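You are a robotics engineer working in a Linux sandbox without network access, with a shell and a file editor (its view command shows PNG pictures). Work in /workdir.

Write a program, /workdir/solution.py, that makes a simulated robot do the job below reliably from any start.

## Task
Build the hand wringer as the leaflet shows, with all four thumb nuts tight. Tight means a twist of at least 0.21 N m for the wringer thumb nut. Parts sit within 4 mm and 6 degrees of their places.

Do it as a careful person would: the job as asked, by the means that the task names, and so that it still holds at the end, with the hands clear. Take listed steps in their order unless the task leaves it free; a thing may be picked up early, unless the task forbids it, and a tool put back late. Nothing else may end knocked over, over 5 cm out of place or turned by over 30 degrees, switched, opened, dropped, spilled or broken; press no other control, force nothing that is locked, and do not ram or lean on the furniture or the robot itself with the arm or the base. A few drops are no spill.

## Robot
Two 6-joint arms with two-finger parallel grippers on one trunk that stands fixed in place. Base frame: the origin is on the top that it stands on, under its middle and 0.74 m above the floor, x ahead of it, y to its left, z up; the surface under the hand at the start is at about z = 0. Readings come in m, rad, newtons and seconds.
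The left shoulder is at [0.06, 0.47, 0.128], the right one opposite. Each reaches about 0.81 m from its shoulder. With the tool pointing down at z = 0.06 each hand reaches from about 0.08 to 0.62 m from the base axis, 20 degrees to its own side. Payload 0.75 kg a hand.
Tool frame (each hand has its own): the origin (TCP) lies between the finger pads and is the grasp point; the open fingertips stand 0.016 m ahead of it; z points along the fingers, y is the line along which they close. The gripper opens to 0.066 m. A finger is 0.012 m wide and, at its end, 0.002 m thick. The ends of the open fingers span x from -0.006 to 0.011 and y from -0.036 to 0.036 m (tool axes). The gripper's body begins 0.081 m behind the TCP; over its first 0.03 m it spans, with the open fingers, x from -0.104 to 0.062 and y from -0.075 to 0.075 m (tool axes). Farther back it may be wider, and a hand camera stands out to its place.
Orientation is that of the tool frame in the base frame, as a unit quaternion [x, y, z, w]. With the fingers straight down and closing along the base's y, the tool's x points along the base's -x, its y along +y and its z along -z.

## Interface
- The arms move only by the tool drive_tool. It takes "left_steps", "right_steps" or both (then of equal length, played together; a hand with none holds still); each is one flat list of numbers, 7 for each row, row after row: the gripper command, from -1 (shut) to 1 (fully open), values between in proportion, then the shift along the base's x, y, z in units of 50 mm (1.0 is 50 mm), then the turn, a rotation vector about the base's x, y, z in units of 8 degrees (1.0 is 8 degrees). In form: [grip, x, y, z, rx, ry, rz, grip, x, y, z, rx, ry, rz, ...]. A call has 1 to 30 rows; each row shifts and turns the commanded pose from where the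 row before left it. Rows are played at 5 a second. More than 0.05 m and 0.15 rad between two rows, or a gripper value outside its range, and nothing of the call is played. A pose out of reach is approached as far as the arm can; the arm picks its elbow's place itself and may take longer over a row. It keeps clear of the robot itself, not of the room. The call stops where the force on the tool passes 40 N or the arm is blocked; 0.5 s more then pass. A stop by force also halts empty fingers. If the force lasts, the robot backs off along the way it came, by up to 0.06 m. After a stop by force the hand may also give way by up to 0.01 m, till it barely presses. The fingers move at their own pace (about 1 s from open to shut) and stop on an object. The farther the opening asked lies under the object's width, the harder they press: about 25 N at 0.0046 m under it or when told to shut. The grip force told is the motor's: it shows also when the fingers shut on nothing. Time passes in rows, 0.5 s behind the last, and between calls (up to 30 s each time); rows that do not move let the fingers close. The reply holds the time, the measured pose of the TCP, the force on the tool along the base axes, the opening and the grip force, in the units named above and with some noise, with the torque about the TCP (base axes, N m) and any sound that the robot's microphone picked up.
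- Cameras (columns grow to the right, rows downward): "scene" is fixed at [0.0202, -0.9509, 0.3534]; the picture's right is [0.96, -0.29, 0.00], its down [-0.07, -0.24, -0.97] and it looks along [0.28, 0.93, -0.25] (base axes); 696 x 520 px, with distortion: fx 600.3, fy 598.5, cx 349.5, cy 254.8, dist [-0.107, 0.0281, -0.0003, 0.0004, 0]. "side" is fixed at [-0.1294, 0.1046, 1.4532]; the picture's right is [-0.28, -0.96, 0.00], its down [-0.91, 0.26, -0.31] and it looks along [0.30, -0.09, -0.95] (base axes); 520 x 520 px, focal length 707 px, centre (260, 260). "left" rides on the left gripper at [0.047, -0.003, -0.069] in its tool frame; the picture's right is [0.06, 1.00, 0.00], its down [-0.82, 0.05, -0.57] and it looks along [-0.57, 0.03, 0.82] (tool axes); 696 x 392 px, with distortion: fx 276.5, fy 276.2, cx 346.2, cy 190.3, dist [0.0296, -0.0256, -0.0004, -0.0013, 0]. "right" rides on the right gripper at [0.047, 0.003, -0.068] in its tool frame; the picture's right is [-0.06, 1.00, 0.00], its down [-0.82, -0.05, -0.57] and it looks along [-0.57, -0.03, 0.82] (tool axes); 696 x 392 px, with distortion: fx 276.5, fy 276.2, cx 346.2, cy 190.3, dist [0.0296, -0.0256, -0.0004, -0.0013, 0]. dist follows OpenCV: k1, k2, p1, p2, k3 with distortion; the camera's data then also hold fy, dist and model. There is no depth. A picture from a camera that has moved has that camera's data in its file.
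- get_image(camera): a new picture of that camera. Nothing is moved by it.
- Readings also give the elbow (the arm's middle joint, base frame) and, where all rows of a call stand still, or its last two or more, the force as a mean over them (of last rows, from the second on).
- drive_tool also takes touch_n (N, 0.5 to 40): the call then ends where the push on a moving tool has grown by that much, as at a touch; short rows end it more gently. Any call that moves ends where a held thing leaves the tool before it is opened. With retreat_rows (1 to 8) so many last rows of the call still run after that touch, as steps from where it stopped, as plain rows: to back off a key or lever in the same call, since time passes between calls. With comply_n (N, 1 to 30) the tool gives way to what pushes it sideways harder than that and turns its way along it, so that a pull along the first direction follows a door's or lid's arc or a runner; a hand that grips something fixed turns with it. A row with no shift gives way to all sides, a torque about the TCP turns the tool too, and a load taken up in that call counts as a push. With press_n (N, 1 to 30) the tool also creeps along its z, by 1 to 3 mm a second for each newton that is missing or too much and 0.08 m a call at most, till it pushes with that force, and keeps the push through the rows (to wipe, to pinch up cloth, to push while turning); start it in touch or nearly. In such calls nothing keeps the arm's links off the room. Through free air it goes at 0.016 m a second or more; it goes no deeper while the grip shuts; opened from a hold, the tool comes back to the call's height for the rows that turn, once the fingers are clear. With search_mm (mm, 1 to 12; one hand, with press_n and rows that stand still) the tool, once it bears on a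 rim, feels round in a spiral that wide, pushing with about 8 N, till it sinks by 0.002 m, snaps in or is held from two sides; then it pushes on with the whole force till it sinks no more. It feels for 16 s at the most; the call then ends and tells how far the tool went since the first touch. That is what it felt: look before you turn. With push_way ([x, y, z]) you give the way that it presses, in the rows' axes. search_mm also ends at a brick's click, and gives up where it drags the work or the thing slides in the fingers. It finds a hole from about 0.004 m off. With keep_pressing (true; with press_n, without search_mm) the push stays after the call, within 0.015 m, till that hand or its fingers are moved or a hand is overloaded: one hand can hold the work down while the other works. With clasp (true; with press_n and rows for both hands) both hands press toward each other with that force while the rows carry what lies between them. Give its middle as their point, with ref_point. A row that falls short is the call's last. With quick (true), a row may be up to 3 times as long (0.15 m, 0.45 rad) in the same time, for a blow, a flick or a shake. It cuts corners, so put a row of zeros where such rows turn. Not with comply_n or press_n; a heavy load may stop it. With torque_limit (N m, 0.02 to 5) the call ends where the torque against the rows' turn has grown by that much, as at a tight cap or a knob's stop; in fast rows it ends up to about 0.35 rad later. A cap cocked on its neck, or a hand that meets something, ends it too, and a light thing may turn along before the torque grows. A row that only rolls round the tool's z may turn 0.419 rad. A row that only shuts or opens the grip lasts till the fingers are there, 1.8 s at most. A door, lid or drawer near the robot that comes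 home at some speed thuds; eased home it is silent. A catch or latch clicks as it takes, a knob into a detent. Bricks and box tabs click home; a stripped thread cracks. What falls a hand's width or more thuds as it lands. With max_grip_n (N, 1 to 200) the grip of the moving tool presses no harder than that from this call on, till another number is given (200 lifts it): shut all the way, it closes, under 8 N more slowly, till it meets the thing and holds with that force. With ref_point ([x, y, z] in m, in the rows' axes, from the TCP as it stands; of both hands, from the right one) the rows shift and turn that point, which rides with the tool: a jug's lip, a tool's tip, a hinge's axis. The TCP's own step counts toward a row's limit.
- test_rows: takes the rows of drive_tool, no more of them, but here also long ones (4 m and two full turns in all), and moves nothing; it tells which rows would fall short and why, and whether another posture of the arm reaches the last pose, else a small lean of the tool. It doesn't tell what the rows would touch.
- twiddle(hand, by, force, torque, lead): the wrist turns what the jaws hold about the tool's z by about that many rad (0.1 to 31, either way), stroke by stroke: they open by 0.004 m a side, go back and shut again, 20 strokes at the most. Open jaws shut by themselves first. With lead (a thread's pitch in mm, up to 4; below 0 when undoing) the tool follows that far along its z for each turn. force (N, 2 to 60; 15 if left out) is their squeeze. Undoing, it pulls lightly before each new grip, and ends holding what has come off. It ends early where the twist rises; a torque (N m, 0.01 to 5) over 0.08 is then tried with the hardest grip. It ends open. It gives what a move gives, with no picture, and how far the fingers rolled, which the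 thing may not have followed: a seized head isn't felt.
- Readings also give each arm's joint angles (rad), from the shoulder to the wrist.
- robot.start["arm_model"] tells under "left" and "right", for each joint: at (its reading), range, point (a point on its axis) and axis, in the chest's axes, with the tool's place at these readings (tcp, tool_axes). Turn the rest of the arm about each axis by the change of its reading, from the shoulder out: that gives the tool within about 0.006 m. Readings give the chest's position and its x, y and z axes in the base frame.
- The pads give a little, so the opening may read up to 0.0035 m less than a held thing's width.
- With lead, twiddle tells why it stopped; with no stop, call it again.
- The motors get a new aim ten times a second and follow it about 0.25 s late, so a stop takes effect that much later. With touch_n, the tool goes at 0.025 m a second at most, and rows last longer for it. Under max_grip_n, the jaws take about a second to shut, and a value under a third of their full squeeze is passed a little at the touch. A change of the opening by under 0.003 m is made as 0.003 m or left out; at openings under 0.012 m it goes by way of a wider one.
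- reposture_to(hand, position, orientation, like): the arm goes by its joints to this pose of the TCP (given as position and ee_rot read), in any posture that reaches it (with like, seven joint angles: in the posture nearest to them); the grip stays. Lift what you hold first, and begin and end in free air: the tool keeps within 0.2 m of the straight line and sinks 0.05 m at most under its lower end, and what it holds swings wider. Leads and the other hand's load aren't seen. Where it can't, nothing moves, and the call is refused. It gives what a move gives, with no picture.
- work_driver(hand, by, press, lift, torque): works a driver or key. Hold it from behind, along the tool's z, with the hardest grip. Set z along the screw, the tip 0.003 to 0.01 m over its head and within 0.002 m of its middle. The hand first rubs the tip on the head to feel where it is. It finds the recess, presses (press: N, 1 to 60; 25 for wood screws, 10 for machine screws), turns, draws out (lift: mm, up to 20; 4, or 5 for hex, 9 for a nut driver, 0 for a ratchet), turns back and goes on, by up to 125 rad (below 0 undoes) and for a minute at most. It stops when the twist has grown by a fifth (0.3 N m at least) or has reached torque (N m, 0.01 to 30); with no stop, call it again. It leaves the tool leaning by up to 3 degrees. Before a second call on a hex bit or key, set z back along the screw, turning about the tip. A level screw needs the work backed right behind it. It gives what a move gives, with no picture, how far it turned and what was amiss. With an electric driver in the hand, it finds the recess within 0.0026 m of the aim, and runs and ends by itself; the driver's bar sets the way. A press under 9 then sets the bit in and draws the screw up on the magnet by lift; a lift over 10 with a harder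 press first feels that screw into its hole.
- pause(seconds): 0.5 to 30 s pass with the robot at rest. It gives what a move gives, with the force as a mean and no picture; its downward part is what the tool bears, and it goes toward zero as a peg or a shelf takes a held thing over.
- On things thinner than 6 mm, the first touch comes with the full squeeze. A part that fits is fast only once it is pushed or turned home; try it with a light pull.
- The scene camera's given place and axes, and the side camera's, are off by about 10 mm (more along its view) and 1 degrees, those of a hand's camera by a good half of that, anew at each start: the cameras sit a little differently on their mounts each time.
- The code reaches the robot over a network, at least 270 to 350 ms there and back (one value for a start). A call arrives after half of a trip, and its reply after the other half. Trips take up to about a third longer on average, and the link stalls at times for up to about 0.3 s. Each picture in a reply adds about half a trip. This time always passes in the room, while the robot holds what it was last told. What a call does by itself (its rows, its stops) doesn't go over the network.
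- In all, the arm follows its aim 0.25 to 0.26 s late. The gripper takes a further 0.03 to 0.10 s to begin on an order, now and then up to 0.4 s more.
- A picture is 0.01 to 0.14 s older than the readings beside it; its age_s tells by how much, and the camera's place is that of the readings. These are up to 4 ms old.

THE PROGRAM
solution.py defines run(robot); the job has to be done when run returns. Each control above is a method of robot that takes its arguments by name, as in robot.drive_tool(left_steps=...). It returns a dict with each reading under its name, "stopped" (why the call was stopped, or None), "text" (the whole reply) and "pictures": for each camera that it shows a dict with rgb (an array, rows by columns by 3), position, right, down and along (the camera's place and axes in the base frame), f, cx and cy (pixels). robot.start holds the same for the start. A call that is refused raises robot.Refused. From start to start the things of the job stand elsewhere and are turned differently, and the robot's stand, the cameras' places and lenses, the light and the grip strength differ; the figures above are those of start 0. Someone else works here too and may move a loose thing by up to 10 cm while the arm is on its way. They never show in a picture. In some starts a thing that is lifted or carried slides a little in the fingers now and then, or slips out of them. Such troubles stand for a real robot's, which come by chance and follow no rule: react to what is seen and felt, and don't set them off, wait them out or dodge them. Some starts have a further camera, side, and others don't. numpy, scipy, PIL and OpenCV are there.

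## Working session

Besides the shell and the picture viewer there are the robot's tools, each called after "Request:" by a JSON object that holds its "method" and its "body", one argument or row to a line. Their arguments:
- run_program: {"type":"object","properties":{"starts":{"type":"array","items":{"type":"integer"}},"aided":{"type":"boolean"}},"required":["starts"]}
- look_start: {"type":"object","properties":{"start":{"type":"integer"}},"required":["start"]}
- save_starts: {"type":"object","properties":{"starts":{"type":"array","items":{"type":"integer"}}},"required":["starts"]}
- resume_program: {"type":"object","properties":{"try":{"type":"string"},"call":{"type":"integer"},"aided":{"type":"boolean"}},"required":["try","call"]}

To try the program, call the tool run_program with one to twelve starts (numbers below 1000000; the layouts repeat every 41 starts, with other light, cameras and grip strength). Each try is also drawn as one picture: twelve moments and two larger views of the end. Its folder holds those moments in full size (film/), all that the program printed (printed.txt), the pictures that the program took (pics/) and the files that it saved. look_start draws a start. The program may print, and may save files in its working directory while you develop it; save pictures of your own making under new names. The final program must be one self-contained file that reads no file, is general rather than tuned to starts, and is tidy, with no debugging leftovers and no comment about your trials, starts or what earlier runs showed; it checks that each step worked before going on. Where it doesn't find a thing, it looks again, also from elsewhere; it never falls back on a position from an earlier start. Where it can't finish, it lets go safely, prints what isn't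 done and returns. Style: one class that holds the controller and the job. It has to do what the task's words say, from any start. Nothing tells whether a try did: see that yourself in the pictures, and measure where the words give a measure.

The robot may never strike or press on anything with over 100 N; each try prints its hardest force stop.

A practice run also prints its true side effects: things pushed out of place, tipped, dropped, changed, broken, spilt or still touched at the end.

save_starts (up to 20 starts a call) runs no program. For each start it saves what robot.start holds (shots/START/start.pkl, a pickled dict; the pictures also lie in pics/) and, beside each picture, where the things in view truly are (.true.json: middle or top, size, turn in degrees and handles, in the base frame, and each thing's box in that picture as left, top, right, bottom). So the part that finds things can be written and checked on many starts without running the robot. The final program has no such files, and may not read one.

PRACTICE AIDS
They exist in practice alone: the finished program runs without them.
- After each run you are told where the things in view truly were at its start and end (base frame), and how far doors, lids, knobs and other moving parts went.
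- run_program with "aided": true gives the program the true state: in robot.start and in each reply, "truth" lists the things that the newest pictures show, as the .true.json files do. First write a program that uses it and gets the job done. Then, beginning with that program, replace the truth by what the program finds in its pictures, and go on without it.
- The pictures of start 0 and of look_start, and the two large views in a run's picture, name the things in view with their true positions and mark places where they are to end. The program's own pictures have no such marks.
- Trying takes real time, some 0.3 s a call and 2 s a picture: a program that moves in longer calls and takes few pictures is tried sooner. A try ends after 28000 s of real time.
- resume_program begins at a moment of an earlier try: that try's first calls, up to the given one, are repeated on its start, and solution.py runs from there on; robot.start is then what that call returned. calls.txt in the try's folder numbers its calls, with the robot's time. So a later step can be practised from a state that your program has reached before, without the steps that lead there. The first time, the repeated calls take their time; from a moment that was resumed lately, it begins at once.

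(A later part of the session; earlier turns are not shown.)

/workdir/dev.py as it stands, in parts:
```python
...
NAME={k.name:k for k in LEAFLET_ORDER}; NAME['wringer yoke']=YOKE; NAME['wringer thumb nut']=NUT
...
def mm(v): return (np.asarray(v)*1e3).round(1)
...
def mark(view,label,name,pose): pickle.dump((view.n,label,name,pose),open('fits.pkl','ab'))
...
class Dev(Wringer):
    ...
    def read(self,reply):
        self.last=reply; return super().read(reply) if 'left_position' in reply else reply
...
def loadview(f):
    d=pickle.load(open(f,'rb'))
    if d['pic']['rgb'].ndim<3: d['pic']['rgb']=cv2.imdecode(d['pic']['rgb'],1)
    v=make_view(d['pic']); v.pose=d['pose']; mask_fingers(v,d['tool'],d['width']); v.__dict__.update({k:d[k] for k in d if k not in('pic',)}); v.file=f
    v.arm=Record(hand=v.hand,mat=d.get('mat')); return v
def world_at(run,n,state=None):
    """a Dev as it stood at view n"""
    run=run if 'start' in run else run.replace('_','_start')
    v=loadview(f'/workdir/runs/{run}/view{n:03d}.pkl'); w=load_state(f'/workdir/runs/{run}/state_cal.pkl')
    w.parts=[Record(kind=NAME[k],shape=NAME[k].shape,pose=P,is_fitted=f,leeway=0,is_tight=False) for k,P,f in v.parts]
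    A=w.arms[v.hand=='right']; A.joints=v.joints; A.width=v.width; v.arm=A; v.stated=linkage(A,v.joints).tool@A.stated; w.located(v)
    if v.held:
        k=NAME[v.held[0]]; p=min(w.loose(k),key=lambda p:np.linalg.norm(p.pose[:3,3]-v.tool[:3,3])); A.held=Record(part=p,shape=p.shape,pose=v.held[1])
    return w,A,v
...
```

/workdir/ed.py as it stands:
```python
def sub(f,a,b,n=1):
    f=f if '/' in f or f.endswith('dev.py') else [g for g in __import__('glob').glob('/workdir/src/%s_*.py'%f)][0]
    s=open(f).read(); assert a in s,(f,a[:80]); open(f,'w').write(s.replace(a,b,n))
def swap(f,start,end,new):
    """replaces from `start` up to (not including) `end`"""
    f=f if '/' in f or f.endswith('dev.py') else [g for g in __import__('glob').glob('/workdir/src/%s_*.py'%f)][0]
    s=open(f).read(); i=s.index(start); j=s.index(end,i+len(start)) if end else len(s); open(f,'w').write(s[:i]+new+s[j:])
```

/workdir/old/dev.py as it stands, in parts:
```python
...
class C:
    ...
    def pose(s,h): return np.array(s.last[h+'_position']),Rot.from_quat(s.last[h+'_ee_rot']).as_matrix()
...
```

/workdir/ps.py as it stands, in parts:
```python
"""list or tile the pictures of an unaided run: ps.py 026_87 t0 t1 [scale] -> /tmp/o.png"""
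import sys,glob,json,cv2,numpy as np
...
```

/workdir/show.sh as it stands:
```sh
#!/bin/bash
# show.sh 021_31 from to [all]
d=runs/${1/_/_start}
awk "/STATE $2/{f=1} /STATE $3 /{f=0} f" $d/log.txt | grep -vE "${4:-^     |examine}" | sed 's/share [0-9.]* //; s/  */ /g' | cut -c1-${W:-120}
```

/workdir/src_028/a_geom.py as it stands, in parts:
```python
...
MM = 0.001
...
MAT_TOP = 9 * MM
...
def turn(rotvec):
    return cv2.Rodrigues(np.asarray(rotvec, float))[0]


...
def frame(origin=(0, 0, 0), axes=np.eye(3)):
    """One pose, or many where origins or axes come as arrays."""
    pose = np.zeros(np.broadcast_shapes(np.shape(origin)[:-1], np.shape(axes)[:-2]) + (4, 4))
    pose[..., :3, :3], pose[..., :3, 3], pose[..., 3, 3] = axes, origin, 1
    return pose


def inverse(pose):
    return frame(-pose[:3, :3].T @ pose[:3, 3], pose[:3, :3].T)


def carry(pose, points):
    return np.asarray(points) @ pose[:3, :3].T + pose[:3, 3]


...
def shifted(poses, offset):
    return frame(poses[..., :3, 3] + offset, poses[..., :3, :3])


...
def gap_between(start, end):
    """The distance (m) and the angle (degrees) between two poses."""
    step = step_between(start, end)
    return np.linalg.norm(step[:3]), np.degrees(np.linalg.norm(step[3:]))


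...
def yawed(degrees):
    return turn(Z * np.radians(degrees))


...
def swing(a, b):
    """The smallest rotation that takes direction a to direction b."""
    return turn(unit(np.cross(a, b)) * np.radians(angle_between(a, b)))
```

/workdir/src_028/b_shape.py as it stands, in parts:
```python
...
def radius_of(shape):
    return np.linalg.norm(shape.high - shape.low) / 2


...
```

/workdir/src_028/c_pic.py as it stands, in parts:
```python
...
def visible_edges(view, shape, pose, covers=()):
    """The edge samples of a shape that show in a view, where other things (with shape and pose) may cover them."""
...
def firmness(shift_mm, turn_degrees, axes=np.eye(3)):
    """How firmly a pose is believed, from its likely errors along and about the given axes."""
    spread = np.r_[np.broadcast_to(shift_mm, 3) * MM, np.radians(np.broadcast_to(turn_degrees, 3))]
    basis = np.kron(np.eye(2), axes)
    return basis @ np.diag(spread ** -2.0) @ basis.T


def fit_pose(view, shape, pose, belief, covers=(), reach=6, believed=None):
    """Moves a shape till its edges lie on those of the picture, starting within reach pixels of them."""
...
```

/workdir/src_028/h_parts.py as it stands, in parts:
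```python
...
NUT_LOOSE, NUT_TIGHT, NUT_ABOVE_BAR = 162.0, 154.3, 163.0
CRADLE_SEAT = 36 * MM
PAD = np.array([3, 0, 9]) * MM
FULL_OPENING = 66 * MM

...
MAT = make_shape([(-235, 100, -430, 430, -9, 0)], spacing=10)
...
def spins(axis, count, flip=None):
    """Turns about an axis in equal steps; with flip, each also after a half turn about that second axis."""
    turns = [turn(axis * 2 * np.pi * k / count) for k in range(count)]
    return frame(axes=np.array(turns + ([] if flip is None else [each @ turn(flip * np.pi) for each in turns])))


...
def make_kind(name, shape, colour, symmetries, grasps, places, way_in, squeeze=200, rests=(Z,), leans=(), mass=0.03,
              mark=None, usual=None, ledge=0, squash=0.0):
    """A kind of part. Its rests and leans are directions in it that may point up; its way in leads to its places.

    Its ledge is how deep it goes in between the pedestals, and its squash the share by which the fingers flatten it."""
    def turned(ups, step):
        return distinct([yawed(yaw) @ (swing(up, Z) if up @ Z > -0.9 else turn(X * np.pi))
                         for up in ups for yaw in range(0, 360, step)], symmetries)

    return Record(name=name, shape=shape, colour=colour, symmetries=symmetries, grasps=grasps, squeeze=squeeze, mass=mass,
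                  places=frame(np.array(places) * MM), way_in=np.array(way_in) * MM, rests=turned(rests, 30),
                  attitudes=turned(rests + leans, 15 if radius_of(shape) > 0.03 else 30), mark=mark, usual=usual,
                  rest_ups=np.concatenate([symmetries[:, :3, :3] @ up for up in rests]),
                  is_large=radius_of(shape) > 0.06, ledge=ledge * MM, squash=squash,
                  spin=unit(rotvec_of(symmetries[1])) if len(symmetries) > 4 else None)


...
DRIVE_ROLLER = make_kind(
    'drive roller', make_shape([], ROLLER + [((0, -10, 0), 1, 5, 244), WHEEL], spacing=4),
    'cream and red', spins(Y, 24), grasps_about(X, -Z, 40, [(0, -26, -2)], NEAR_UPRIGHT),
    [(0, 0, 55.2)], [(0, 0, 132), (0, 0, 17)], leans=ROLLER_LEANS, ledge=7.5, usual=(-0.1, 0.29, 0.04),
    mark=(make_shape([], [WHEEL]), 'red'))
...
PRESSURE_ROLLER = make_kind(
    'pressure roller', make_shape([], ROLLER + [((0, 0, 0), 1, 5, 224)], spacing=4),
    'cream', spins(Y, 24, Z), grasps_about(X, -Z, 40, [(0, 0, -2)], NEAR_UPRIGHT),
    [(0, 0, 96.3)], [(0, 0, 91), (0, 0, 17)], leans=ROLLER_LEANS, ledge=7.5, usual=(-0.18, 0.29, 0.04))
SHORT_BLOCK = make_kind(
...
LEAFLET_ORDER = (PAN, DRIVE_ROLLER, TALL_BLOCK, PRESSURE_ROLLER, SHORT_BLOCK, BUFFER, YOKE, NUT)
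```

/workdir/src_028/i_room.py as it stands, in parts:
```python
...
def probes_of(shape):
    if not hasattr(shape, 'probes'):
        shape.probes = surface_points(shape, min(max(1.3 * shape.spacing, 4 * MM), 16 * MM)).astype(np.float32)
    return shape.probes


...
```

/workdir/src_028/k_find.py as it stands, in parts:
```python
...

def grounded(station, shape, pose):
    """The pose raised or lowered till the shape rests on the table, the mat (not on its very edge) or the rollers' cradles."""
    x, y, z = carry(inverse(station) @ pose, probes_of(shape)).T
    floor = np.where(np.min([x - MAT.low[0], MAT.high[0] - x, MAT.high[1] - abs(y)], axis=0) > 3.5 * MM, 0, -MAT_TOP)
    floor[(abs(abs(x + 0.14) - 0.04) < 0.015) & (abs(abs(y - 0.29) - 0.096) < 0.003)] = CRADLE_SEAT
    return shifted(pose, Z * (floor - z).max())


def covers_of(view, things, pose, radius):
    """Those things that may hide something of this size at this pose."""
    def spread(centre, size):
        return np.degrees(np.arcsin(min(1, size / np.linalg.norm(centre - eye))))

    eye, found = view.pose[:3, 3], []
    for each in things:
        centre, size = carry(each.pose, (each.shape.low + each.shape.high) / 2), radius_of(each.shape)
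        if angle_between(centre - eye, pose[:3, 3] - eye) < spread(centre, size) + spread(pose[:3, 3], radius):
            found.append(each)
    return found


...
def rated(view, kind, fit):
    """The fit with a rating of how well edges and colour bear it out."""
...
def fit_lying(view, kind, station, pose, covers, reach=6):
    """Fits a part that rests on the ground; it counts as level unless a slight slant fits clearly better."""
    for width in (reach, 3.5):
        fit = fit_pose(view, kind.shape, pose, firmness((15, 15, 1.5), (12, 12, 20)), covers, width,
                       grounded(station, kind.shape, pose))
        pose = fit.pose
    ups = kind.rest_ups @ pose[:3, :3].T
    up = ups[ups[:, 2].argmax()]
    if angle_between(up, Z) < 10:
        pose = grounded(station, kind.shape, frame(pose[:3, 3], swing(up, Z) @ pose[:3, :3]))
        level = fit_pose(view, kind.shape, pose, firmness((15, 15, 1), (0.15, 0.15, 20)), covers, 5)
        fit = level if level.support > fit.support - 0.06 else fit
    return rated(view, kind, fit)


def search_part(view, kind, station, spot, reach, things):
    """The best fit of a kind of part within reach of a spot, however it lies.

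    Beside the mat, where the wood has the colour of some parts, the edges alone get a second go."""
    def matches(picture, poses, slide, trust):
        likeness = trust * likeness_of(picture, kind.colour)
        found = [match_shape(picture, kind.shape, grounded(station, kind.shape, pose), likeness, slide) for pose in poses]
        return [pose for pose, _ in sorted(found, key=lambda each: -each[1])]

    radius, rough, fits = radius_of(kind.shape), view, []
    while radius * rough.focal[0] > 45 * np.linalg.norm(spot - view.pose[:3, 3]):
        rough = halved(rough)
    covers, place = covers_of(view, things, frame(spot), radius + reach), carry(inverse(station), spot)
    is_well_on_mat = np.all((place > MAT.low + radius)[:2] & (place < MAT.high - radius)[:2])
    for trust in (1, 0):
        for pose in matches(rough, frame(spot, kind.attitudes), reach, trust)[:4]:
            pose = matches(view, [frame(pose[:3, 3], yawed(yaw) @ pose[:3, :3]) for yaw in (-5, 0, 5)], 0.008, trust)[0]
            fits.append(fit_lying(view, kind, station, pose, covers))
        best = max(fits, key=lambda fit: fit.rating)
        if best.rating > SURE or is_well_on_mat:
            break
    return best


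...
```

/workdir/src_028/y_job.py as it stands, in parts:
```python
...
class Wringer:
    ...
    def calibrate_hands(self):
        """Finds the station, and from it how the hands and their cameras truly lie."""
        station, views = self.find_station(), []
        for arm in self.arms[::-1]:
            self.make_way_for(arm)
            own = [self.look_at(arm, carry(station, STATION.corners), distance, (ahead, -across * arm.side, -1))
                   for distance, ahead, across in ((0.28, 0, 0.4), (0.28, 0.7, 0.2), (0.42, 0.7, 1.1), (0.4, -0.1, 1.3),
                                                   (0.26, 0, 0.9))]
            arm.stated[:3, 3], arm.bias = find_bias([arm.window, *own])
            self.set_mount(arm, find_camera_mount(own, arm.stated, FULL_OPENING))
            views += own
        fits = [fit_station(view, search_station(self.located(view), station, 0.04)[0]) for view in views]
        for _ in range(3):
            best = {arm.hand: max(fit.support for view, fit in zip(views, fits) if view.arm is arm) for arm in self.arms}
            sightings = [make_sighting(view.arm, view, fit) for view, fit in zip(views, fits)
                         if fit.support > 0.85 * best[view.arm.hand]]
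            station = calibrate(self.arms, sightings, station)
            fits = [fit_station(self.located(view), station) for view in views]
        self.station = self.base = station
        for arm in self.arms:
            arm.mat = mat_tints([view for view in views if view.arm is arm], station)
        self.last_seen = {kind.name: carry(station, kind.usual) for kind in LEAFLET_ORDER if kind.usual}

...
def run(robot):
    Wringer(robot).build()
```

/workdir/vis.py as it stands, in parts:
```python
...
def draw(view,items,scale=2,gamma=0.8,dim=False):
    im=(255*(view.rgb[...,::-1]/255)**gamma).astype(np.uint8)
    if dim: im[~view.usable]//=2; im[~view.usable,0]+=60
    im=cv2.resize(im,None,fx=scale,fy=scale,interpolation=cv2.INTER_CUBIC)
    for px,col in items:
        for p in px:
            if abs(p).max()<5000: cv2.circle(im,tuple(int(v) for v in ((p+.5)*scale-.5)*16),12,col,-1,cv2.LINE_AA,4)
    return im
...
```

```bash
cd /workdir && cat > rb.py <<'EOF'
# roller search benchmark
from dev import *
import sys,glob
from multiprocessing import Pool
def cases():
    out=[]
    for d in sorted(glob.glob('runs/034_*'))+sorted(glob.glob('runs/033_*'))+['runs/027_start90']:
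        seen={}
        for f in sorted(glob.glob(d+'/view*.pkl'))[:190]:
            v=pickle.load(open(f,'rb'))
            if v['station'] is None or v['held'] or not v['truth']: continue
            for t in v['truth']:
                if 'roller' in t['name'] and t['centre'][0]<0.39 or 'roller' in t['name'] and t['centre'][1]>0.2:
                    c=np.array(t['centre']); dist=np.linalg.norm(c-v['pose'][:3,3])
                    if not 0.2<dist<0.36: continue
                    key=(t['name'],tuple((c*200).round()))
                    vv=loadview(f); P=frame(c,yawed(t['yaw']+90))
                    if visible_edges(vv,NAME[t['name']].shape,P).share<0.7: continue
                    seen[key]=seen.get(key,0)+1
                    if seen[key]<=(2 if abs(c[2]-.05)<.002 else 4): out.append((f,t['name']))
    return out
def one(c):
    f,name=c; run=f.split('/')[1]; n=int(f[-7:-4]); w,A,v=world_at(run,n); k=NAME[name]
    t=[t for t in v.truth if t['name']==name][0]; c=np.array(t['centre'])
    rng=np.random.default_rng(n); spot=np.r_[c[:2]+rng.normal(0,.015,2),0.02]
    things=w.things(*[p for p in w.parts if p.kind is k])
    fit=search_part(v,k,w.station,spot,0.7*radius_of(k.shape)+.005,things)
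    e=carry(fit.pose,(k.shape.low+k.shape.high)/2)-c
    return run[4:],n,name[:5],mm(c),mm(e),fit.rating,np.degrees(np.arcsin(fit.pose[2,1]))
if __name__=='__main__':
    if not os.path.exists('/tmp/rb.pkl'): pickle.dump(cases(),open('/tmp/rb.pkl','wb'))
    R=Pool(2).map(one,pickle.load(open('/tmp/rb.pkl','rb')))
    pickle.dump(R,open('/tmp/rb_%s.pkl'%sys.argv[1],'wb'))
    for tag,sel in (('cradle',lambda r:abs(r[3][2]-50)<2),('off',lambda r:abs(r[3][2]-50)>=2)):
        for k in ('drive','press'):
            S=[r for r in R if sel(r) and r[2]==k]; E=np.array([r[4] for r in S]); bad=np.linalg.norm(E,axis=1)>9
            print(tag,k,len(S),'bad',bad.sum(),'rms',np.sqrt((E[~bad]**2).mean(0)).round(1),'rating %.2f'%np.median([r[5] for r in S]))
    for r in R:
        if np.linalg.norm(r[4])>9 and '-v' in sys.argv: print(*r[:5],'%.2f %.1f'%r[5:])
EOF
time python rb.py old
```

```text
cradle drive 50 bad 25 rms [2.9 1.7 0.9] rating 0.52
cradle press 55 bad 13 rms [2.7 2.1 0.6] rating 0.82
off drive 52 bad 19 rms [2.7 3.3 3. ] rating 0.57
off press 37 bad 14 rms [2.8 2.5 2.8] rating 0.66
real	1m8.737s
user	1m56.504s
sys	0m6.441s
```

```bash
cd /workdir && PYTHONPATH=/workdir python - <<'EOF'
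from ed import *
sub('h','CRADLE_SEAT = 36 * MM\n','''CRADLE_SEAT = 36 * MM
CRADLED = frame([(x, 0.29, CRADLE_SEAT + 5 * MM) for x in (-0.1, -0.18)])
''')
sub('h','mark=None, usual=None, ledge=0','mark=None, cradle=None, ledge=0')
sub('h','mark=mark, usual=usual,','mark=mark, cradle=cradle,')
sub('h','usual=(-0.1, 0.29, 0.04)','cradle=CRADLED[0]')
sub('h','usual=(-0.18, 0.29, 0.04)','cradle=CRADLED[1]')
sub('h','is_large=radius_of(shape) > 0.06, ledge=ledge * MM, squash=squash,','is_large=radius_of(shape) > 0.06, is_roller=cradle is not None, ledge=ledge * MM, squash=squash,')
sub('y',"{kind.name: carry(station, kind.usual) for kind in LEAFLET_ORDER if kind.usual}","{kind.name: (station @ kind.cradle)[:3, 3] for kind in LEAFLET_ORDER if kind.is_roller}")
swap('k','def grounded(','def covers_of(','''def gaps_under(station, shape, pose):
    """How high a shape's probes are over the table, the mat (not its very edge) or a cradle that they are not down beside."""
    x, y, z = carry(inverse(station) @ pose, probes_of(shape)).T
    floor = np.where(np.min([x - MAT.low[0], MAT.high[0] - x, MAT.high[1] - abs(y)], axis=0) > 3.5 * MM, 0, -MAT_TOP)
    for (middle_x, middle_y), end in product(CRADLED[:, :2, 3], (-0.096, 0.096)):
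        is_over = (abs(x - middle_x) < 0.015) & (abs(y - middle_y - end) < 0.003)
        floor[is_over & (z[is_over].min(initial=1) > CRADLE_SEAT - 10 * MM)] = CRADLE_SEAT
    return z - floor


def grounded(station, shape, pose):
    """The pose raised or lowered till the shape rests on something."""
    return shifted(pose, -Z * gaps_under(station, shape, pose).min())


def on_both_ends(station, shape, pose):
    """The pose of a roller tilted till each of its halves rests on something."""
    along = probes_of(shape)[:, 1]
    for _ in range(2):
        gaps = gaps_under(station, shape, pose)
        rise, run = np.subtract(*(min(zip(gaps[half], along[half])) for half in (along > 0.05, along < -0.05)))
        pose = frame(pose[:3, 3], turn(np.cross(Z, pose[:3, 1]) * rise / run) @ pose[:3, :3])
    return grounded(station, shape, pose)


''')
swap('k','    ups = kind.rest_ups @ pose[:3, :3].T','    return rated(view, kind, fit)','''    ups = kind.rest_ups @ pose[:3, :3].T
    resting = (on_both_ends(station, kind.shape, pose) if kind.is_roller else
               grounded(station, kind.shape, frame(pose[:3, 3], swing(ups[ups[:, 2].argmax()], Z) @ pose[:3, :3])))
    if gap_between(pose, resting)[1] < 10:
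        steady = fit_pose(view, kind.shape, resting, firmness((15, 15, 1), (0.15, 0.15, 20)), covers, 5)
        fit = steady if steady.support > fit.support - 0.06 else fit
''')
sub('k','"""Fits a part that rests on the ground; it counts as level unless a slight slant fits clearly better."""','"""Fits a part that lies on the ground; it counts as at rest there unless a slight slant fits clearly better."""')
sub('k','''    for trust in (1, 0):
        for pose in matches(rough, frame(spot, kind.attitudes), reach, trust)[:4]:
''','''    starts = [*frame(spot * (1, 1, 0), kind.attitudes)]
    if kind.is_roller:
        starts += [pose @ flip for pose in station @ CRADLED for flip in spins(Z, 2)
                   if np.linalg.norm(pose[:2, 3] - spot[:2]) < reach + 0.02]
    for trust in (1, 0):
        for pose in matches(rough, starts, reach, trust)[:4]:
''')
EOF
python rb.py new -v
```

```text
cradle drive 50 bad 34 rms [3.  1.9 0.9] rating 0.49
cradle press 55 bad 15 rms [2.8 2.  0.6] rating 0.82
off drive 52 bad 19 rms [2.6 2.7 2.1] rating 0.61
off press 37 bad 4 rms [2.9 2.6 1.7] rating 0.78
start210 12 drive [327. 277.  50.] [-2.6 26.5  0.7] 0.00 0.0
start210 12 press [247. 290.  50.] [77.4  0.5  0.6] 0.78 -0.0
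start210 13 drive [327. 277.  50.] [-82.5   1.2   0.8] 0.00 0.0
start210 43 drive [290. 291.  34.] [-45.2 -14.9  16. ] 0.45 -0.0
start210 44 drive [290. 291.  34.] [-38.7  -7.1   4.4] 0.44 -0.4
start211 12 press [247. 290.  50.] [77.  -3.2  0.4] 0.81 -0.0
start212 13 drive [327. 277.  50.] [-18.2  -5.8 -10.2] 0.23 -7.6
start212 14 drive [327. 277.  50.] [ 71.2 -13.1  21.3] 0.02 10.9
start212 46 press [247. 290.  50.] [ 92.2 -16.8   0.1] 0.76 1.9
start212 48 drive [336. 262.  59.] [-12.5 -14.8 -20.6] 0.44 -0.2
start212 50 drive [336. 262.  59.] [ 1.6 -5.8 -7.8] 0.60 -2.4
start212 51 drive [336. 262.  59.] [ 1.6 -6.1 -7.4] 0.58 -2.3
start213 12 drive [327. 277.  50.] [-76.8  21.  -10.6] 0.00 -7.2
start213 13 drive [327. 277.  50.] [  7.9  -3.3 -10.1] 0.51 -7.6
start213 43 drive [294. 290.  34.] [-41.7   4.4   4.6] 0.00 -7.0
start213 70 drive [294. 290.  34.] [-43.7 -13.7  18.1] 0.53 3.1
start213 128 press [364. 316.  29.] [ 4.7  1.4 20.1] 0.49 18.6
start214 13 drive [327. 327.  50.] [ 61.2  -2.3 -17.7] 0.00 -2.5
start214 14 drive [327. 327.  50.] [-84.9   8.7 -11.3] 0.00 -7.1
start214 46 drive [288. 337.  34.] [-45.   14.3  12. ] 0.00 -3.8
start214 89 press [269. 316.  29.] [-2.4  3.3 17.6] 0.61 14.1
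start215 14 drive [327. 277.  50.] [ 64.1  47.6 -17.5] 0.00 -2.5
start216 12 drive [327. 277.  50.] [-5.9 28.4  0.4] 0.00 0.0
start216 12 press [247. 290.  50.] [74.2  2.3  0.3] 0.68 0.0
start216 13 drive [327. 277.  50.] [70.1 -6.7 25.6] 0.00 19.0
start216 14 press [247. 290.  50.] [75.4  3.1 -0.2] 0.76 -0.0
start216 68 drive [412. 243.  38.] [42.3 -8.5 -5.2] 0.01 -2.5
start216 108 press [237. 303.  58.] [ -6.3   5.8 -15.9] 0.67 3.1
start217 12 drive [327. 277.  50.] [-1.5 31.   0.6] 0.00 0.0
start217 12 press [247. 290.  50.] [78.6  4.5  0.2] 0.73 -0.0
start218 12 drive [327. 277.  50.] [ -1.1 -13.3 -17.4] 0.49 -2.5
start218 13 press [247. 290.  50.] [81.5  1.6  0.2] 0.84 -0.0
start218 45 drive [333. 296.  34.] [-11.2  28.5   7.5] 0.00 0.3
start218 47 drive [333. 296.  34.] [ 69.2 -14.9  -1.5] 0.00 -2.5
start218 49 press [249. 290.  50.] [ 80.7  20.3 -20.8] 0.66 -3.2
start218 83 press [238. 304.  58.] [-10.2  -8.1 -28.5] 0.63 0.0
start219 13 drive [327. 277.  50.] [  1.5   0.4 -10.8] 0.54 -7.4
start219 61 drive [416. 244.  39.] [ 1.  -8.4 -5.4] 0.59 -2.5
start220 12 drive [327. 277.  50.] [-6.3 22.8  0.3] 0.00 -0.0
start220 12 press [247. 290.  50.] [73.7 -2.6  0.8] 0.70 0.0
start220 55 drive [340. 259.  59.] [-10.4 -18.5 -26.7] 0.43 -2.5
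start220 56 drive [340. 259.  59.] [ 0.2 -4.8 -8.1] 0.66 -1.0
start220 57 drive [340. 259.  59.] [ -2.1 -12.4 -20.2] 0.54 -7.0
start220 58 drive [340. 259.  59.] [ -0.9 -14.4 -23.1] 0.55 -7.9
start221 13 drive [327. 277.  50.] [-11.9  10.    4. ] 0.23 -18.8
start221 14 drive [327. 277.  50.] [71.8 -9.4 26.3] 0.00 19.7
start221 50 drive [305. 295.  34.] [-1.9  5.3 10.8] 0.69 2.2
start221 54 drive [305. 295.  34.] [-3.8 11.8 22.4] 0.55 4.5
start1028 13 press [247. 290.  50.] [76.  -1.5  0.5] 0.79 0.0
start1030 12 drive [327. 277.  50.] [  2.3 -13.2 -17.6] 0.59 -2.5
start1031 12 drive [327. 277.  50.] [ -0.9 -14.1 -17. ] 0.52 -2.5
start1031 13 drive [327. 277.  50.] [ 64.2  -3.5 -17.3] 0.00 -2.5
start1031 14 press [247. 290.  50.] [ -4.1   9.9 -20.9] 0.68 -0.0
start1044 13 drive [327. 277.  50.] [ 61.8   1.9 -17.4] 0.00 -2.5
start1044 14 drive [327. 277.  50.] [-83.3   3.    0.5] 0.00 -0.0
start1049 14 drive [327. 277.  50.] [ 73.8 -20.7  21.7] 0.00 11.1
start1054 13 drive [327. 277.  50.] [-76.9   0.4   0.2] 0.15 0.0
start1066 12 drive [327. 277.  50.] [-2.8 28.1  0.4] 0.00 -0.0
start1066 12 press [247. 290.  50.] [77.2  1.8  0.1] 0.82 0.0
start1066 13 press [247. 290.  50.] [77.7  1.9 -0.2] 0.86 0.0
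start1072 12 drive [327. 277.  50.] [-83.1  21.8 -11.3] 0.00 -7.2
start1072 13 drive [327. 277.  50.] [68.8 -3.9 23.3] 0.03 16.5
start1096 12 drive [327. 277.  50.] [ -0.7 -12.9 -17.1] 0.48 -2.5
start1096 13 press [247. 290.  50.] [82.2  3.  -0.4] 0.87 -0.0
start1096 14 drive [327. 277.  50.] [ -4.9  -2.8 -11.5] 0.58 0.1
start1096 16 press [247. 290.  50.] [80.7  3.2 -0.2] 0.62 0.0
start88 13 drive [327. 277.  50.] [-80.3   1.2   1.2] 0.00 -0.0
start88 14 drive [327. 277.  50.] [ 62.6  -3.6 -17.4] 0.00 -2.5
start90 12 drive [327. 277.  50.] [  9.1 -13.  -17.2] 0.50 -2.5
start90 13 drive [327. 277.  50.] [  7.1   1.3 -10.7] 0.49 -7.2
start90 12 drive [327. 277.  50.] [  9.3 -13.2 -17.3] 0.52 -2.5
start90 56 drive [344. 255.  53.] [-94.5  47.5  -3.1] 0.00 -0.0
```

```bash
cd /workdir && PYTHONPATH=/workdir python - <<'EOF'
from ed import *
swap('k','    starts = [*frame(spot * (1, 1, 0), kind.attitudes)]','            pose = matches(view, [frame(pose','''    cradled = [pose @ flip for pose in station @ CRADLED for flip in spins(Z, 2)
               if kind.is_roller and np.linalg.norm(pose[:2, 3] - spot[:2]) < reach + 0.02]
    for trust in (1, 0):
        for pose in matches(rough, frame(spot * (1, 1, 0), kind.attitudes), reach, trust)[:4] + cradled:
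''')
s=open('rb.py').read()
s=s.replace("    fit=search_part(","""    if k is PRESSURE_ROLLER and not any(p.kind is DRIVE_ROLLER for p in w.parts): return
    if k is DRIVE_ROLLER:
        P=frame(c,yawed(t['yaw']+90)); P=P@frame((0,.013,0))
        if visible_edges(v,k.mark[0],P).share<.3: return
    fit=search_part(""").replace("R=Pool(2).map(one,pickle.load(open('/tmp/rb.pkl','rb')))","R=[r for r in Pool(2).map(one,pickle.load(open('/tmp/rb.pkl','rb'))) if r]")
open('rb.py','w').write(s)
EOF
python rb.py new -v; mv src src_new; cp -r src_028 src; python rb.py old; rm -r src; mv src_new src
```

```text
cradle drive 45 bad 0 rms [2.8 2.1 0.9] rating 0.74
cradle press 8 bad 0 rms [2.6 2.  0.5] rating 0.77
off drive 52 bad 20 rms [3.  2.8 1.8] rating 0.59
off press 35 bad 7 rms [2.5 3.1 2. ] rating 0.75
start210 44 drive [290. 291.  34.] [-38.7  -7.1   4.4] 0.44 -0.4
start212 48 drive [336. 262.  59.] [-12.5 -14.8 -20.6] 0.44 -0.2
start212 49 drive [336. 262.  59.] [  3.    2.1 -10.3] 0.68 -1.4
start212 50 drive [336. 262.  59.] [ 1.7 13.6 -4.6] 0.45 -19.1
start212 51 drive [336. 262.  59.] [  4.2   5.7 -16.9] 0.44 -9.3
start213 43 drive [294. 290.  34.] [-6.9 10.7 40.8] 0.03 18.6
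start213 70 drive [294. 290.  34.] [-43.1 -14.   16.2] 0.51 -0.0
start213 128 press [364. 316.  29.] [ 4.7  1.4 20.1] 0.49 18.6
start214 46 drive [288. 337.  34.] [-44.   -7.   17.5] 0.66 -0.7
start214 48 drive [288. 337.  34.] [-7.   7.9 35.6] 0.51 11.5
start214 89 press [269. 316.  29.] [-2.4  3.3 17.6] 0.61 14.1
start215 65 drive [332. 266.  57.] [ 1.6  5.3 -7.5] 0.41 -0.3
start216 68 drive [412. 243.  38.] [42.3 -8.5 -5.2] 0.01 -2.5
start216 108 press [237. 303.  58.] [ -6.3   5.8 -15.9] 0.67 3.1
start218 45 drive [333. 296.  34.] [-20.  -16.1   5.4] 0.01 -7.4
start218 47 drive [333. 296.  34.] [ 69.2 -14.9  -1.5] 0.00 -2.5
start218 83 press [238. 304.  58.] [-10.2  -8.1 -28.5] 0.63 0.0
start219 61 drive [416. 244.  39.] [ 1.  -8.4 -5.4] 0.59 -2.5
start220 55 drive [340. 259.  59.] [-8.  14.5 -6.2] 0.42 -17.8
start220 56 drive [340. 259.  59.] [  7.3  -7.7 -21.4] 0.52 -0.4
start220 57 drive [340. 259.  59.] [ -0.4 -16.6 -26.2] 0.46 -2.5
start220 58 drive [340. 259.  59.] [ -0.9 -14.4 -23.1] 0.55 -7.9
start220 101 press [237. 305.  58.] [  0.2   4.7 -20.2] 0.50 5.5
start220 105 press [237. 305.  58.] [ -3.    1.5 -12. ] 0.61 5.8
start220 106 press [237. 305.  58.] [ -1.7  -8.9 -16.3] 0.58 -1.2
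start221 50 drive [305. 295.  34.] [-1.9  5.3 10.8] 0.69 2.2
start90 56 drive [344. 255.  53.] [-9.7 13.  -1.1] 0.04 -1.5
cradle drive 45 bad 22 rms [2.9 1.5 1. ] rating 0.68
cradle press 8 bad 0 rms [2.6 1.9 0.4] rating 0.77
off drive 52 bad 19 rms [2.7 3.3 3. ] rating 0.57
off press 35 bad 14 rms [2.9 2.5 2.9] rating 0.64
```

```bash
cd /workdir && python - <<'EOF'
from dev import *
ims=[]
for run,n in (('034_start212',49),('034_start220',56),('034_start215',65),('034_start216',108),('034_start220',105),('034_start214',46)):
    v=loadview(f'runs/{run}/view{n:03d}.pkl'); im=draw(v,[],1,1)[:,70:-70]; cv2.putText(im,'%s %d'%(run[4:],n),(3,16),0,.6,(0,255,255),1); ims.append(im)
    print(run,n,[(t['name'],t['centre'],t['yaw'],t['tilt'],t['size']) for t in v.truth if 'roller' in t['name']])
cv2.imwrite('/tmp/o.png',np.vstack([np.hstack(ims[:3]),np.hstack(ims[3:])]))
EOF
for s in 212 220 215; do W=150 ./show.sh 034_$s drive0 tall0 '^     |aim|entry|lowered|NOTE base|slidin|SLID' | sed -n 7,14p; done;  for s in 216 220 218; do W=150 ./show.sh 034_$s pressure0 short0 '^     |aim|entry|lowered|NOTE base|slidin|SLID' | sed -n 7,14p; done
```

```text
034_start212 49 [('drive roller', [0.336, 0.262, 0.059], -92.0, 11, [0.25, 0.062, 0.062]), ('pressure roller', [0.247, 0.29, 0.05], -90.0, 11, [0.224, 0.04, 0.04])]
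034_start220 56 [('drive roller', [0.34, 0.259, 0.059], -92.0, 11, [0.25, 0.062, 0.062]), ('pressure roller', [0.247, 0.29, 0.05], -90.0, 11, [0.224, 0.04, 0.04])]
034_start215 65 [('drive roller', [0.332, 0.266, 0.057], -93.0, 21, [0.25, 0.062, 0.062]), ('pressure roller', [0.247, 0.29, 0.05], -90.0, 11, [0.224, 0.04, 0.04])]
034_start216 108 [('drive roller', [0.424, -0.014, 0.064], -90.0, 160, [0.25, 0.062, 0.062]), ('pressure roller', [0.237, 0.303, 0.058], -89.0, 11, [0.224, 0.04, 0.04])]
034_start220 105 [('drive roller', [0.423, -0.014, 0.064], -90.0, 34, [0.25, 0.062, 0.062]), ('pressure roller', [0.237, 0.305, 0.058], -89.0, 11, [0.224, 0.04, 0.04])]
034_start214 46 [('drive roller', [0.288, 0.337, 0.034], -94.0, 17, [0.25, 0.062, 0.062]), ('pressure roller', [0.247, 0.34, 0.05], -90.0, 11, [0.224, 0.04, 0.04])]
 SETBACK the left arm was stopped: dropped
 examine v50 drive roller True 0.61 [ 2.8 1.6 -1.4] [-2. -0. -1.1]
 found drive roller [337.6 274.4 53.7] up [-0.05 -0.08 1. ]
 plan drive roller left cost 2.30 [337.6 274.4 53.7] up [-0.05 -0.08 1. ] lean 20 w40 cpu 0.2
 examine v51 drive roller True 0.61 [ 0.1 -0.2 -0.2] [-0.1 0. 0. ]
 confirm v52 drive roller True 0.24 [0. 0. 0.] [0. 0. 0.]
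 grip v53l 0.46 [-0.3 0. -5.4] [-0.1 2.4 -0.2] T[-0.4 -0.8 -0.7] t12
 grip v54l 0.56 [-0.7 0.2 -0.7] [-0.1 1.7 -0.3] T[ 2.6 0.3 -0.5] t45
 SETBACK the left arm was stopped: dropped
 examine v57 drive roller True 0.69 [ 3.3 -2.8 -3.1] [-0.1 -0. -0.8]
 found drive roller [335.4 265.7 49.8] up [ 0.08 -0.05 1. ]
 plan drive roller left cost 2.24 [335.4 265.7 49.8] up [ 0.08 -0.05 1. ] lean 18 w40 cpu 0.2
 examine v58 drive roller True 0.69 [-0.1 0.5 1.5] [ 0.2 -0. 0.1]
 confirm v59 drive roller True 0.24 [0. 0. 0.] [0. 0. 0.]
 grip v60l 0.63 [-0.5 -0.2 -8. ] [-0.1 1.7 -0.4] T[ 5.7 2.6 -1.5] t10
 grip v61l 0.62 same T[ 5. 2. -0.2] t37
 SETBACK the left arm was stopped: dropped
 found drive roller [334.3 279. 53.6] up [0. 0. 1.]
 plan drive roller left cost 2.16 [334.3 279. 53.6] up [0. 0. 1.] lean 15 w40 cpu 0.1
 examine v65 drive roller True 0.61 [-2.1 -0.9 1.3] [-2.2 0.1 -1. ]
 confirm v66 drive roller True 0.29 [0. 0. 0.] [0. 0. 0.]
 grip v67l 0.66 [-0.5 0.4 -3.4] [-0.2 1.6 -0.7] T[-0.6 0.4 -1. ] t21
 grip v68l 0.62 [ 0.6 -0.2 -1.9] [-0.1 -3.1 -0.1] T[-0.5 -0.6 -1.9] t8
 grip v69l 0.71 [ 0. 0.1 -0.8] [0.1 1. 0.2] T[-0.1 -1.2 -1.7] t8
 SETBACK the left arm was stopped: dropped
 found pressure roller [232.7 305.3 55.1] up [-0. 0. 1.]
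 plan pressure roller left cost 1.05 [232.7 305.3 55.1] up [-0. 0. 1.] lean 7 w40 cpu 0.0
 examine v110 pressure roller True 0.68 [ 1.5 -0.2 0.6] [-0. -0. -0.4]
 confirm v111 pressure roller True 0.48 [0. 0. 0.] [0. 0. 0.]
 grip v112l 0.55 [-0.1 0.4 -2.8] [-0.1 2.1 -0.5] T[ 3.9 -2. -0.2] t12
 grip v113l 0.73 [ 0. 0.1 -0.2] [-0.1 -0.5 -0.3] T[-0.8 -4.5 -0.3] t42
 grip v114l 0.80 [ 0. 0. -0.1] [ 0. 0.5 -0. ] T[-0.1 -4.6 -1.3] t43
 SETBACK the left arm was stopped: dropped
 found pressure roller [228.7 302.6 56. ] up [ 0. -0. 1.]
 plan pressure roller left cost 1.05 [228.7 302.6 56. ] up [ 0. -0. 1.] lean 8 w40 cpu 0.0
 examine v101 pressure roller True 0.55 [ 3.1 -0.4 -2. ] [ 0. 0. -1.1]
 confirm v102 pressure roller True 0.40 [0. 0. 0.] [0. 0. 0.]
 grip v103l 0.59 [-0.2 0.6 -7.9] [-0. 3.2 -0.3] T[ 5. 1.8 -3.7] t11
 grip v104l 0.82 [ 0.4 -0.5 2.1] [-0.1 -2.4 -0.6] T[ 5.4 -0.1 0.2] t27
 SETBACK the pressure roller has shifted too far in the fingers
 SETBACK the left arm was stopped: dropped
 found pressure roller [235.9 304.7 54.5] up [0.5 0. 0.87]
 plan pressure roller left cost 1.06 [235.9 304.7 54.5] up [0.5 0. 0.87] lean 7 w40 cpu 0.0
 examine v86 pressure roller True 0.58 [1.5 0.6 2.8] [ 0. 0. -0.3]
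 confirm v87 pressure roller True 0.45 [0. 0. 0.] [0. 0. 0.]
 grip v88l 0.62 [-0. 0.1 -2.1] [-0.1 1. -0.7] T[ 0.7 -1.2 -0.7] t34
 grip v89l 0.69 [ 0. -0.1 -0.2] [-0. -0. -0.] T[ 0.1 -1.3 -0.8] t4
 grip v90l 0.75 [0. 0. 0.] [0. 0.4 0. ] T[-0.2 -1.4 -1. ] t3
```

View /tmp/o.png

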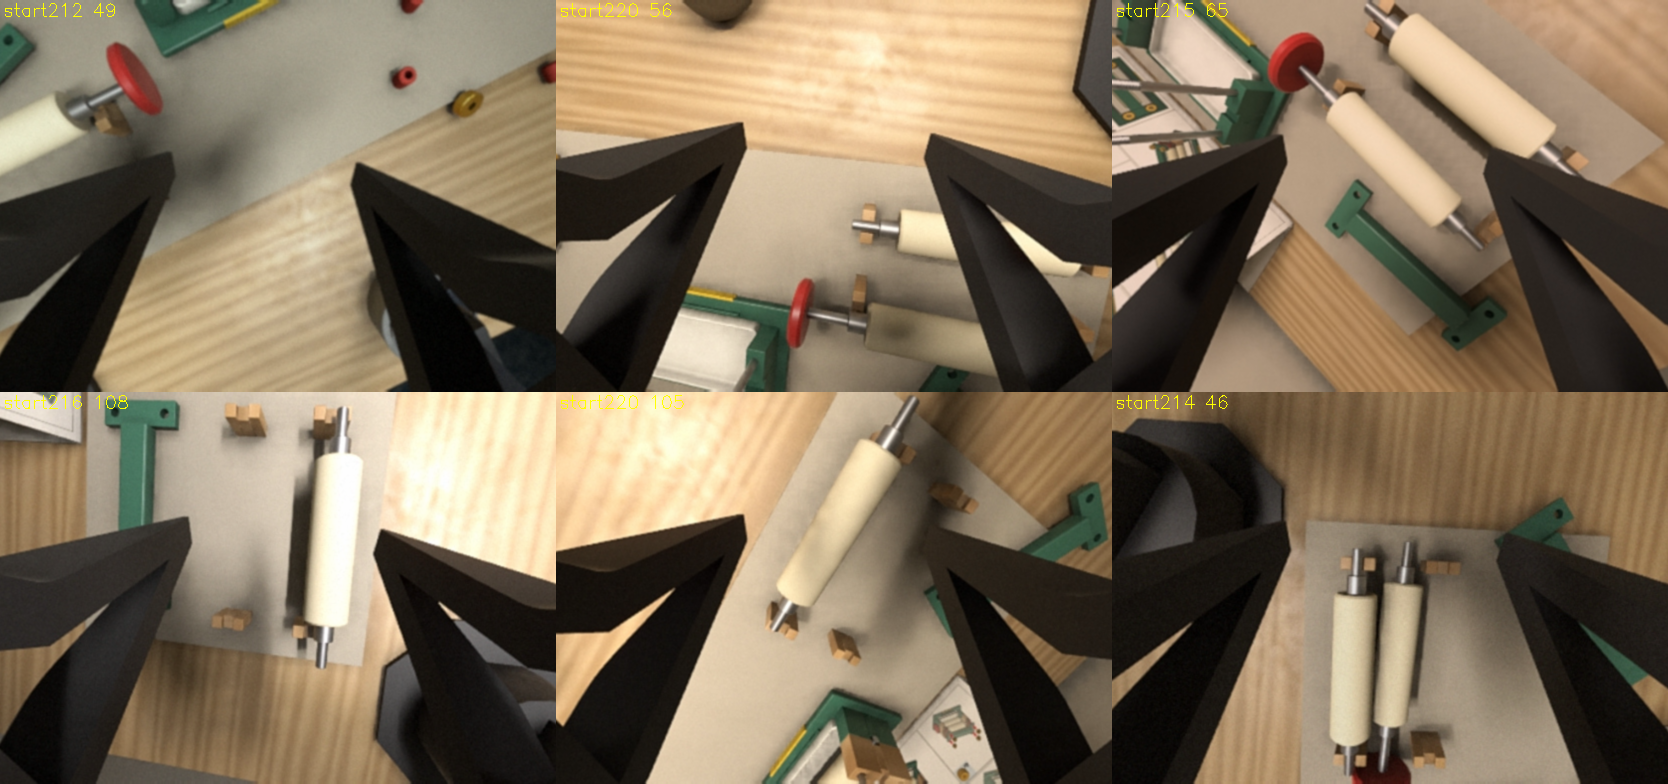

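```bash
cd /workdir && PYTHONPATH=/workdir python - <<'EOF'
from ed import *
sub('h','CRADLE_SEAT = 36 * MM\n','CRADLE_SEAT, CRADLE_TOP = 36 * MM, 44 * MM\n')
swap('k','        is_over = (abs(x - middle_x)','    return z - floor','''        is_over = (abs(x - middle_x) < 0.019) & (abs(y - middle_y - end) < 0.003)
        if is_over.any() and z[is_over].min() > CRADLE_SEAT - 10 * MM:
            floor[is_over] = CRADLE_SEAT if abs(x[is_over].mean() - middle_x) < 8 * MM else CRADLE_TOP
''')
swap('k','    cradled = [pose @ flip','            pose = matches(view, [frame(pose','''    cradled = [pose @ flip for pose in station @ CRADLED for flip in spins(Z, 2)
               if kind.is_roller and np.linalg.norm(pose[:2, 3] - spot[:2]) < reach + 0.02
               and all(gap_between(pose, each.pose)[0] > 0.015 for each in things)]
    for trust in (1, 0):
        starts = matches(rough, frame(spot * (1, 1, 0), kind.attitudes), reach, trust)[:4]
        for pose in starts + matches(rough, cradled, 0.02, trust):
''')
EOF
python rb.py new -v; grep -n "def distance_to" -A14 src/b_shape.py
```

```text
cradle drive 45 bad 1 rms [2.8 2.1 0.9] rating 0.74
cradle press 8 bad 0 rms [2.6 2.  0.4] rating 0.77
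off drive 52 bad 11 rms [3.4 2.3 1.6] rating 0.62
off press 35 bad 3 rms [3.  2.6 1.2] rating 0.78
start210 43 drive [290. 291.  34.] [-6.3  5.7 21.4] 0.53 -0.7
start210 44 drive [290. 291.  34.] [-38.7  -7.1   4.4] 0.44 -0.4
start212 13 drive [327. 277.  50.] [-18.2  -5.8 -10.2] 0.23 -7.6
start213 43 drive [294. 290.  34.] [-0.3 -4.8 15.4] 0.16 5.6
start213 128 press [364. 316.  29.] [ 4.7  1.4 20.1] 0.49 18.6
start214 46 drive [288. 337.  34.] [-44.2  -8.2  16. ] 0.53 -0.0
start214 48 drive [288. 337.  34.] [-7.   7.9 35.6] 0.51 11.5
start214 89 press [269. 316.  29.] [-2.6  2.6 10.8] 0.65 9.4
start216 68 drive [412. 243.  38.] [42.3 -8.5 -5.2] 0.01 -2.5
start218 45 drive [333. 296.  34.] [-11.2  28.5   7.5] 0.00 0.3
start218 47 drive [333. 296.  34.] [ 69.2 -14.9  -1.5] 0.00 -2.5
start219 61 drive [416. 244.  39.] [ 1.  -8.4 -5.4] 0.59 -2.5
start220 106 press [237. 305.  58.] [ -1.7  -8.9 -16.3] 0.58 -1.2
start221 81 drive [298. 295.  33.] [-0.6  5.5 15.2] 0.54 5.0
start90 56 drive [344. 255.  53.] [-94.5  47.5  -3.1] 0.00 -0.0
107:def distance_to(shape, points):
108-    """The distance of points from the shape's surface; negative inside."""
109-    def combined(gaps):
110-        return np.linalg.norm(np.maximum(gaps, 0), axis=-1) + np.minimum(gaps.max(-1), 0)
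111-
112-    found = [combined(np.maximum(low - points, points - high)) for low, high in shape.boxes]
113-    for centre, axis, radius, half in shape.cylinders:
114-        offset = points - centre
115-        found.append(combined(np.stack([np.hypot(offset[..., axis - 2], offset[..., axis - 1]) - radius,
116-                                        abs(offset[..., axis]) - half], -1)))
117-    return np.min(found, axis=0)
118-
119-
120-def hull_points(shape):
121-    """For each box and cylinder of a shape, points that span it."""
```

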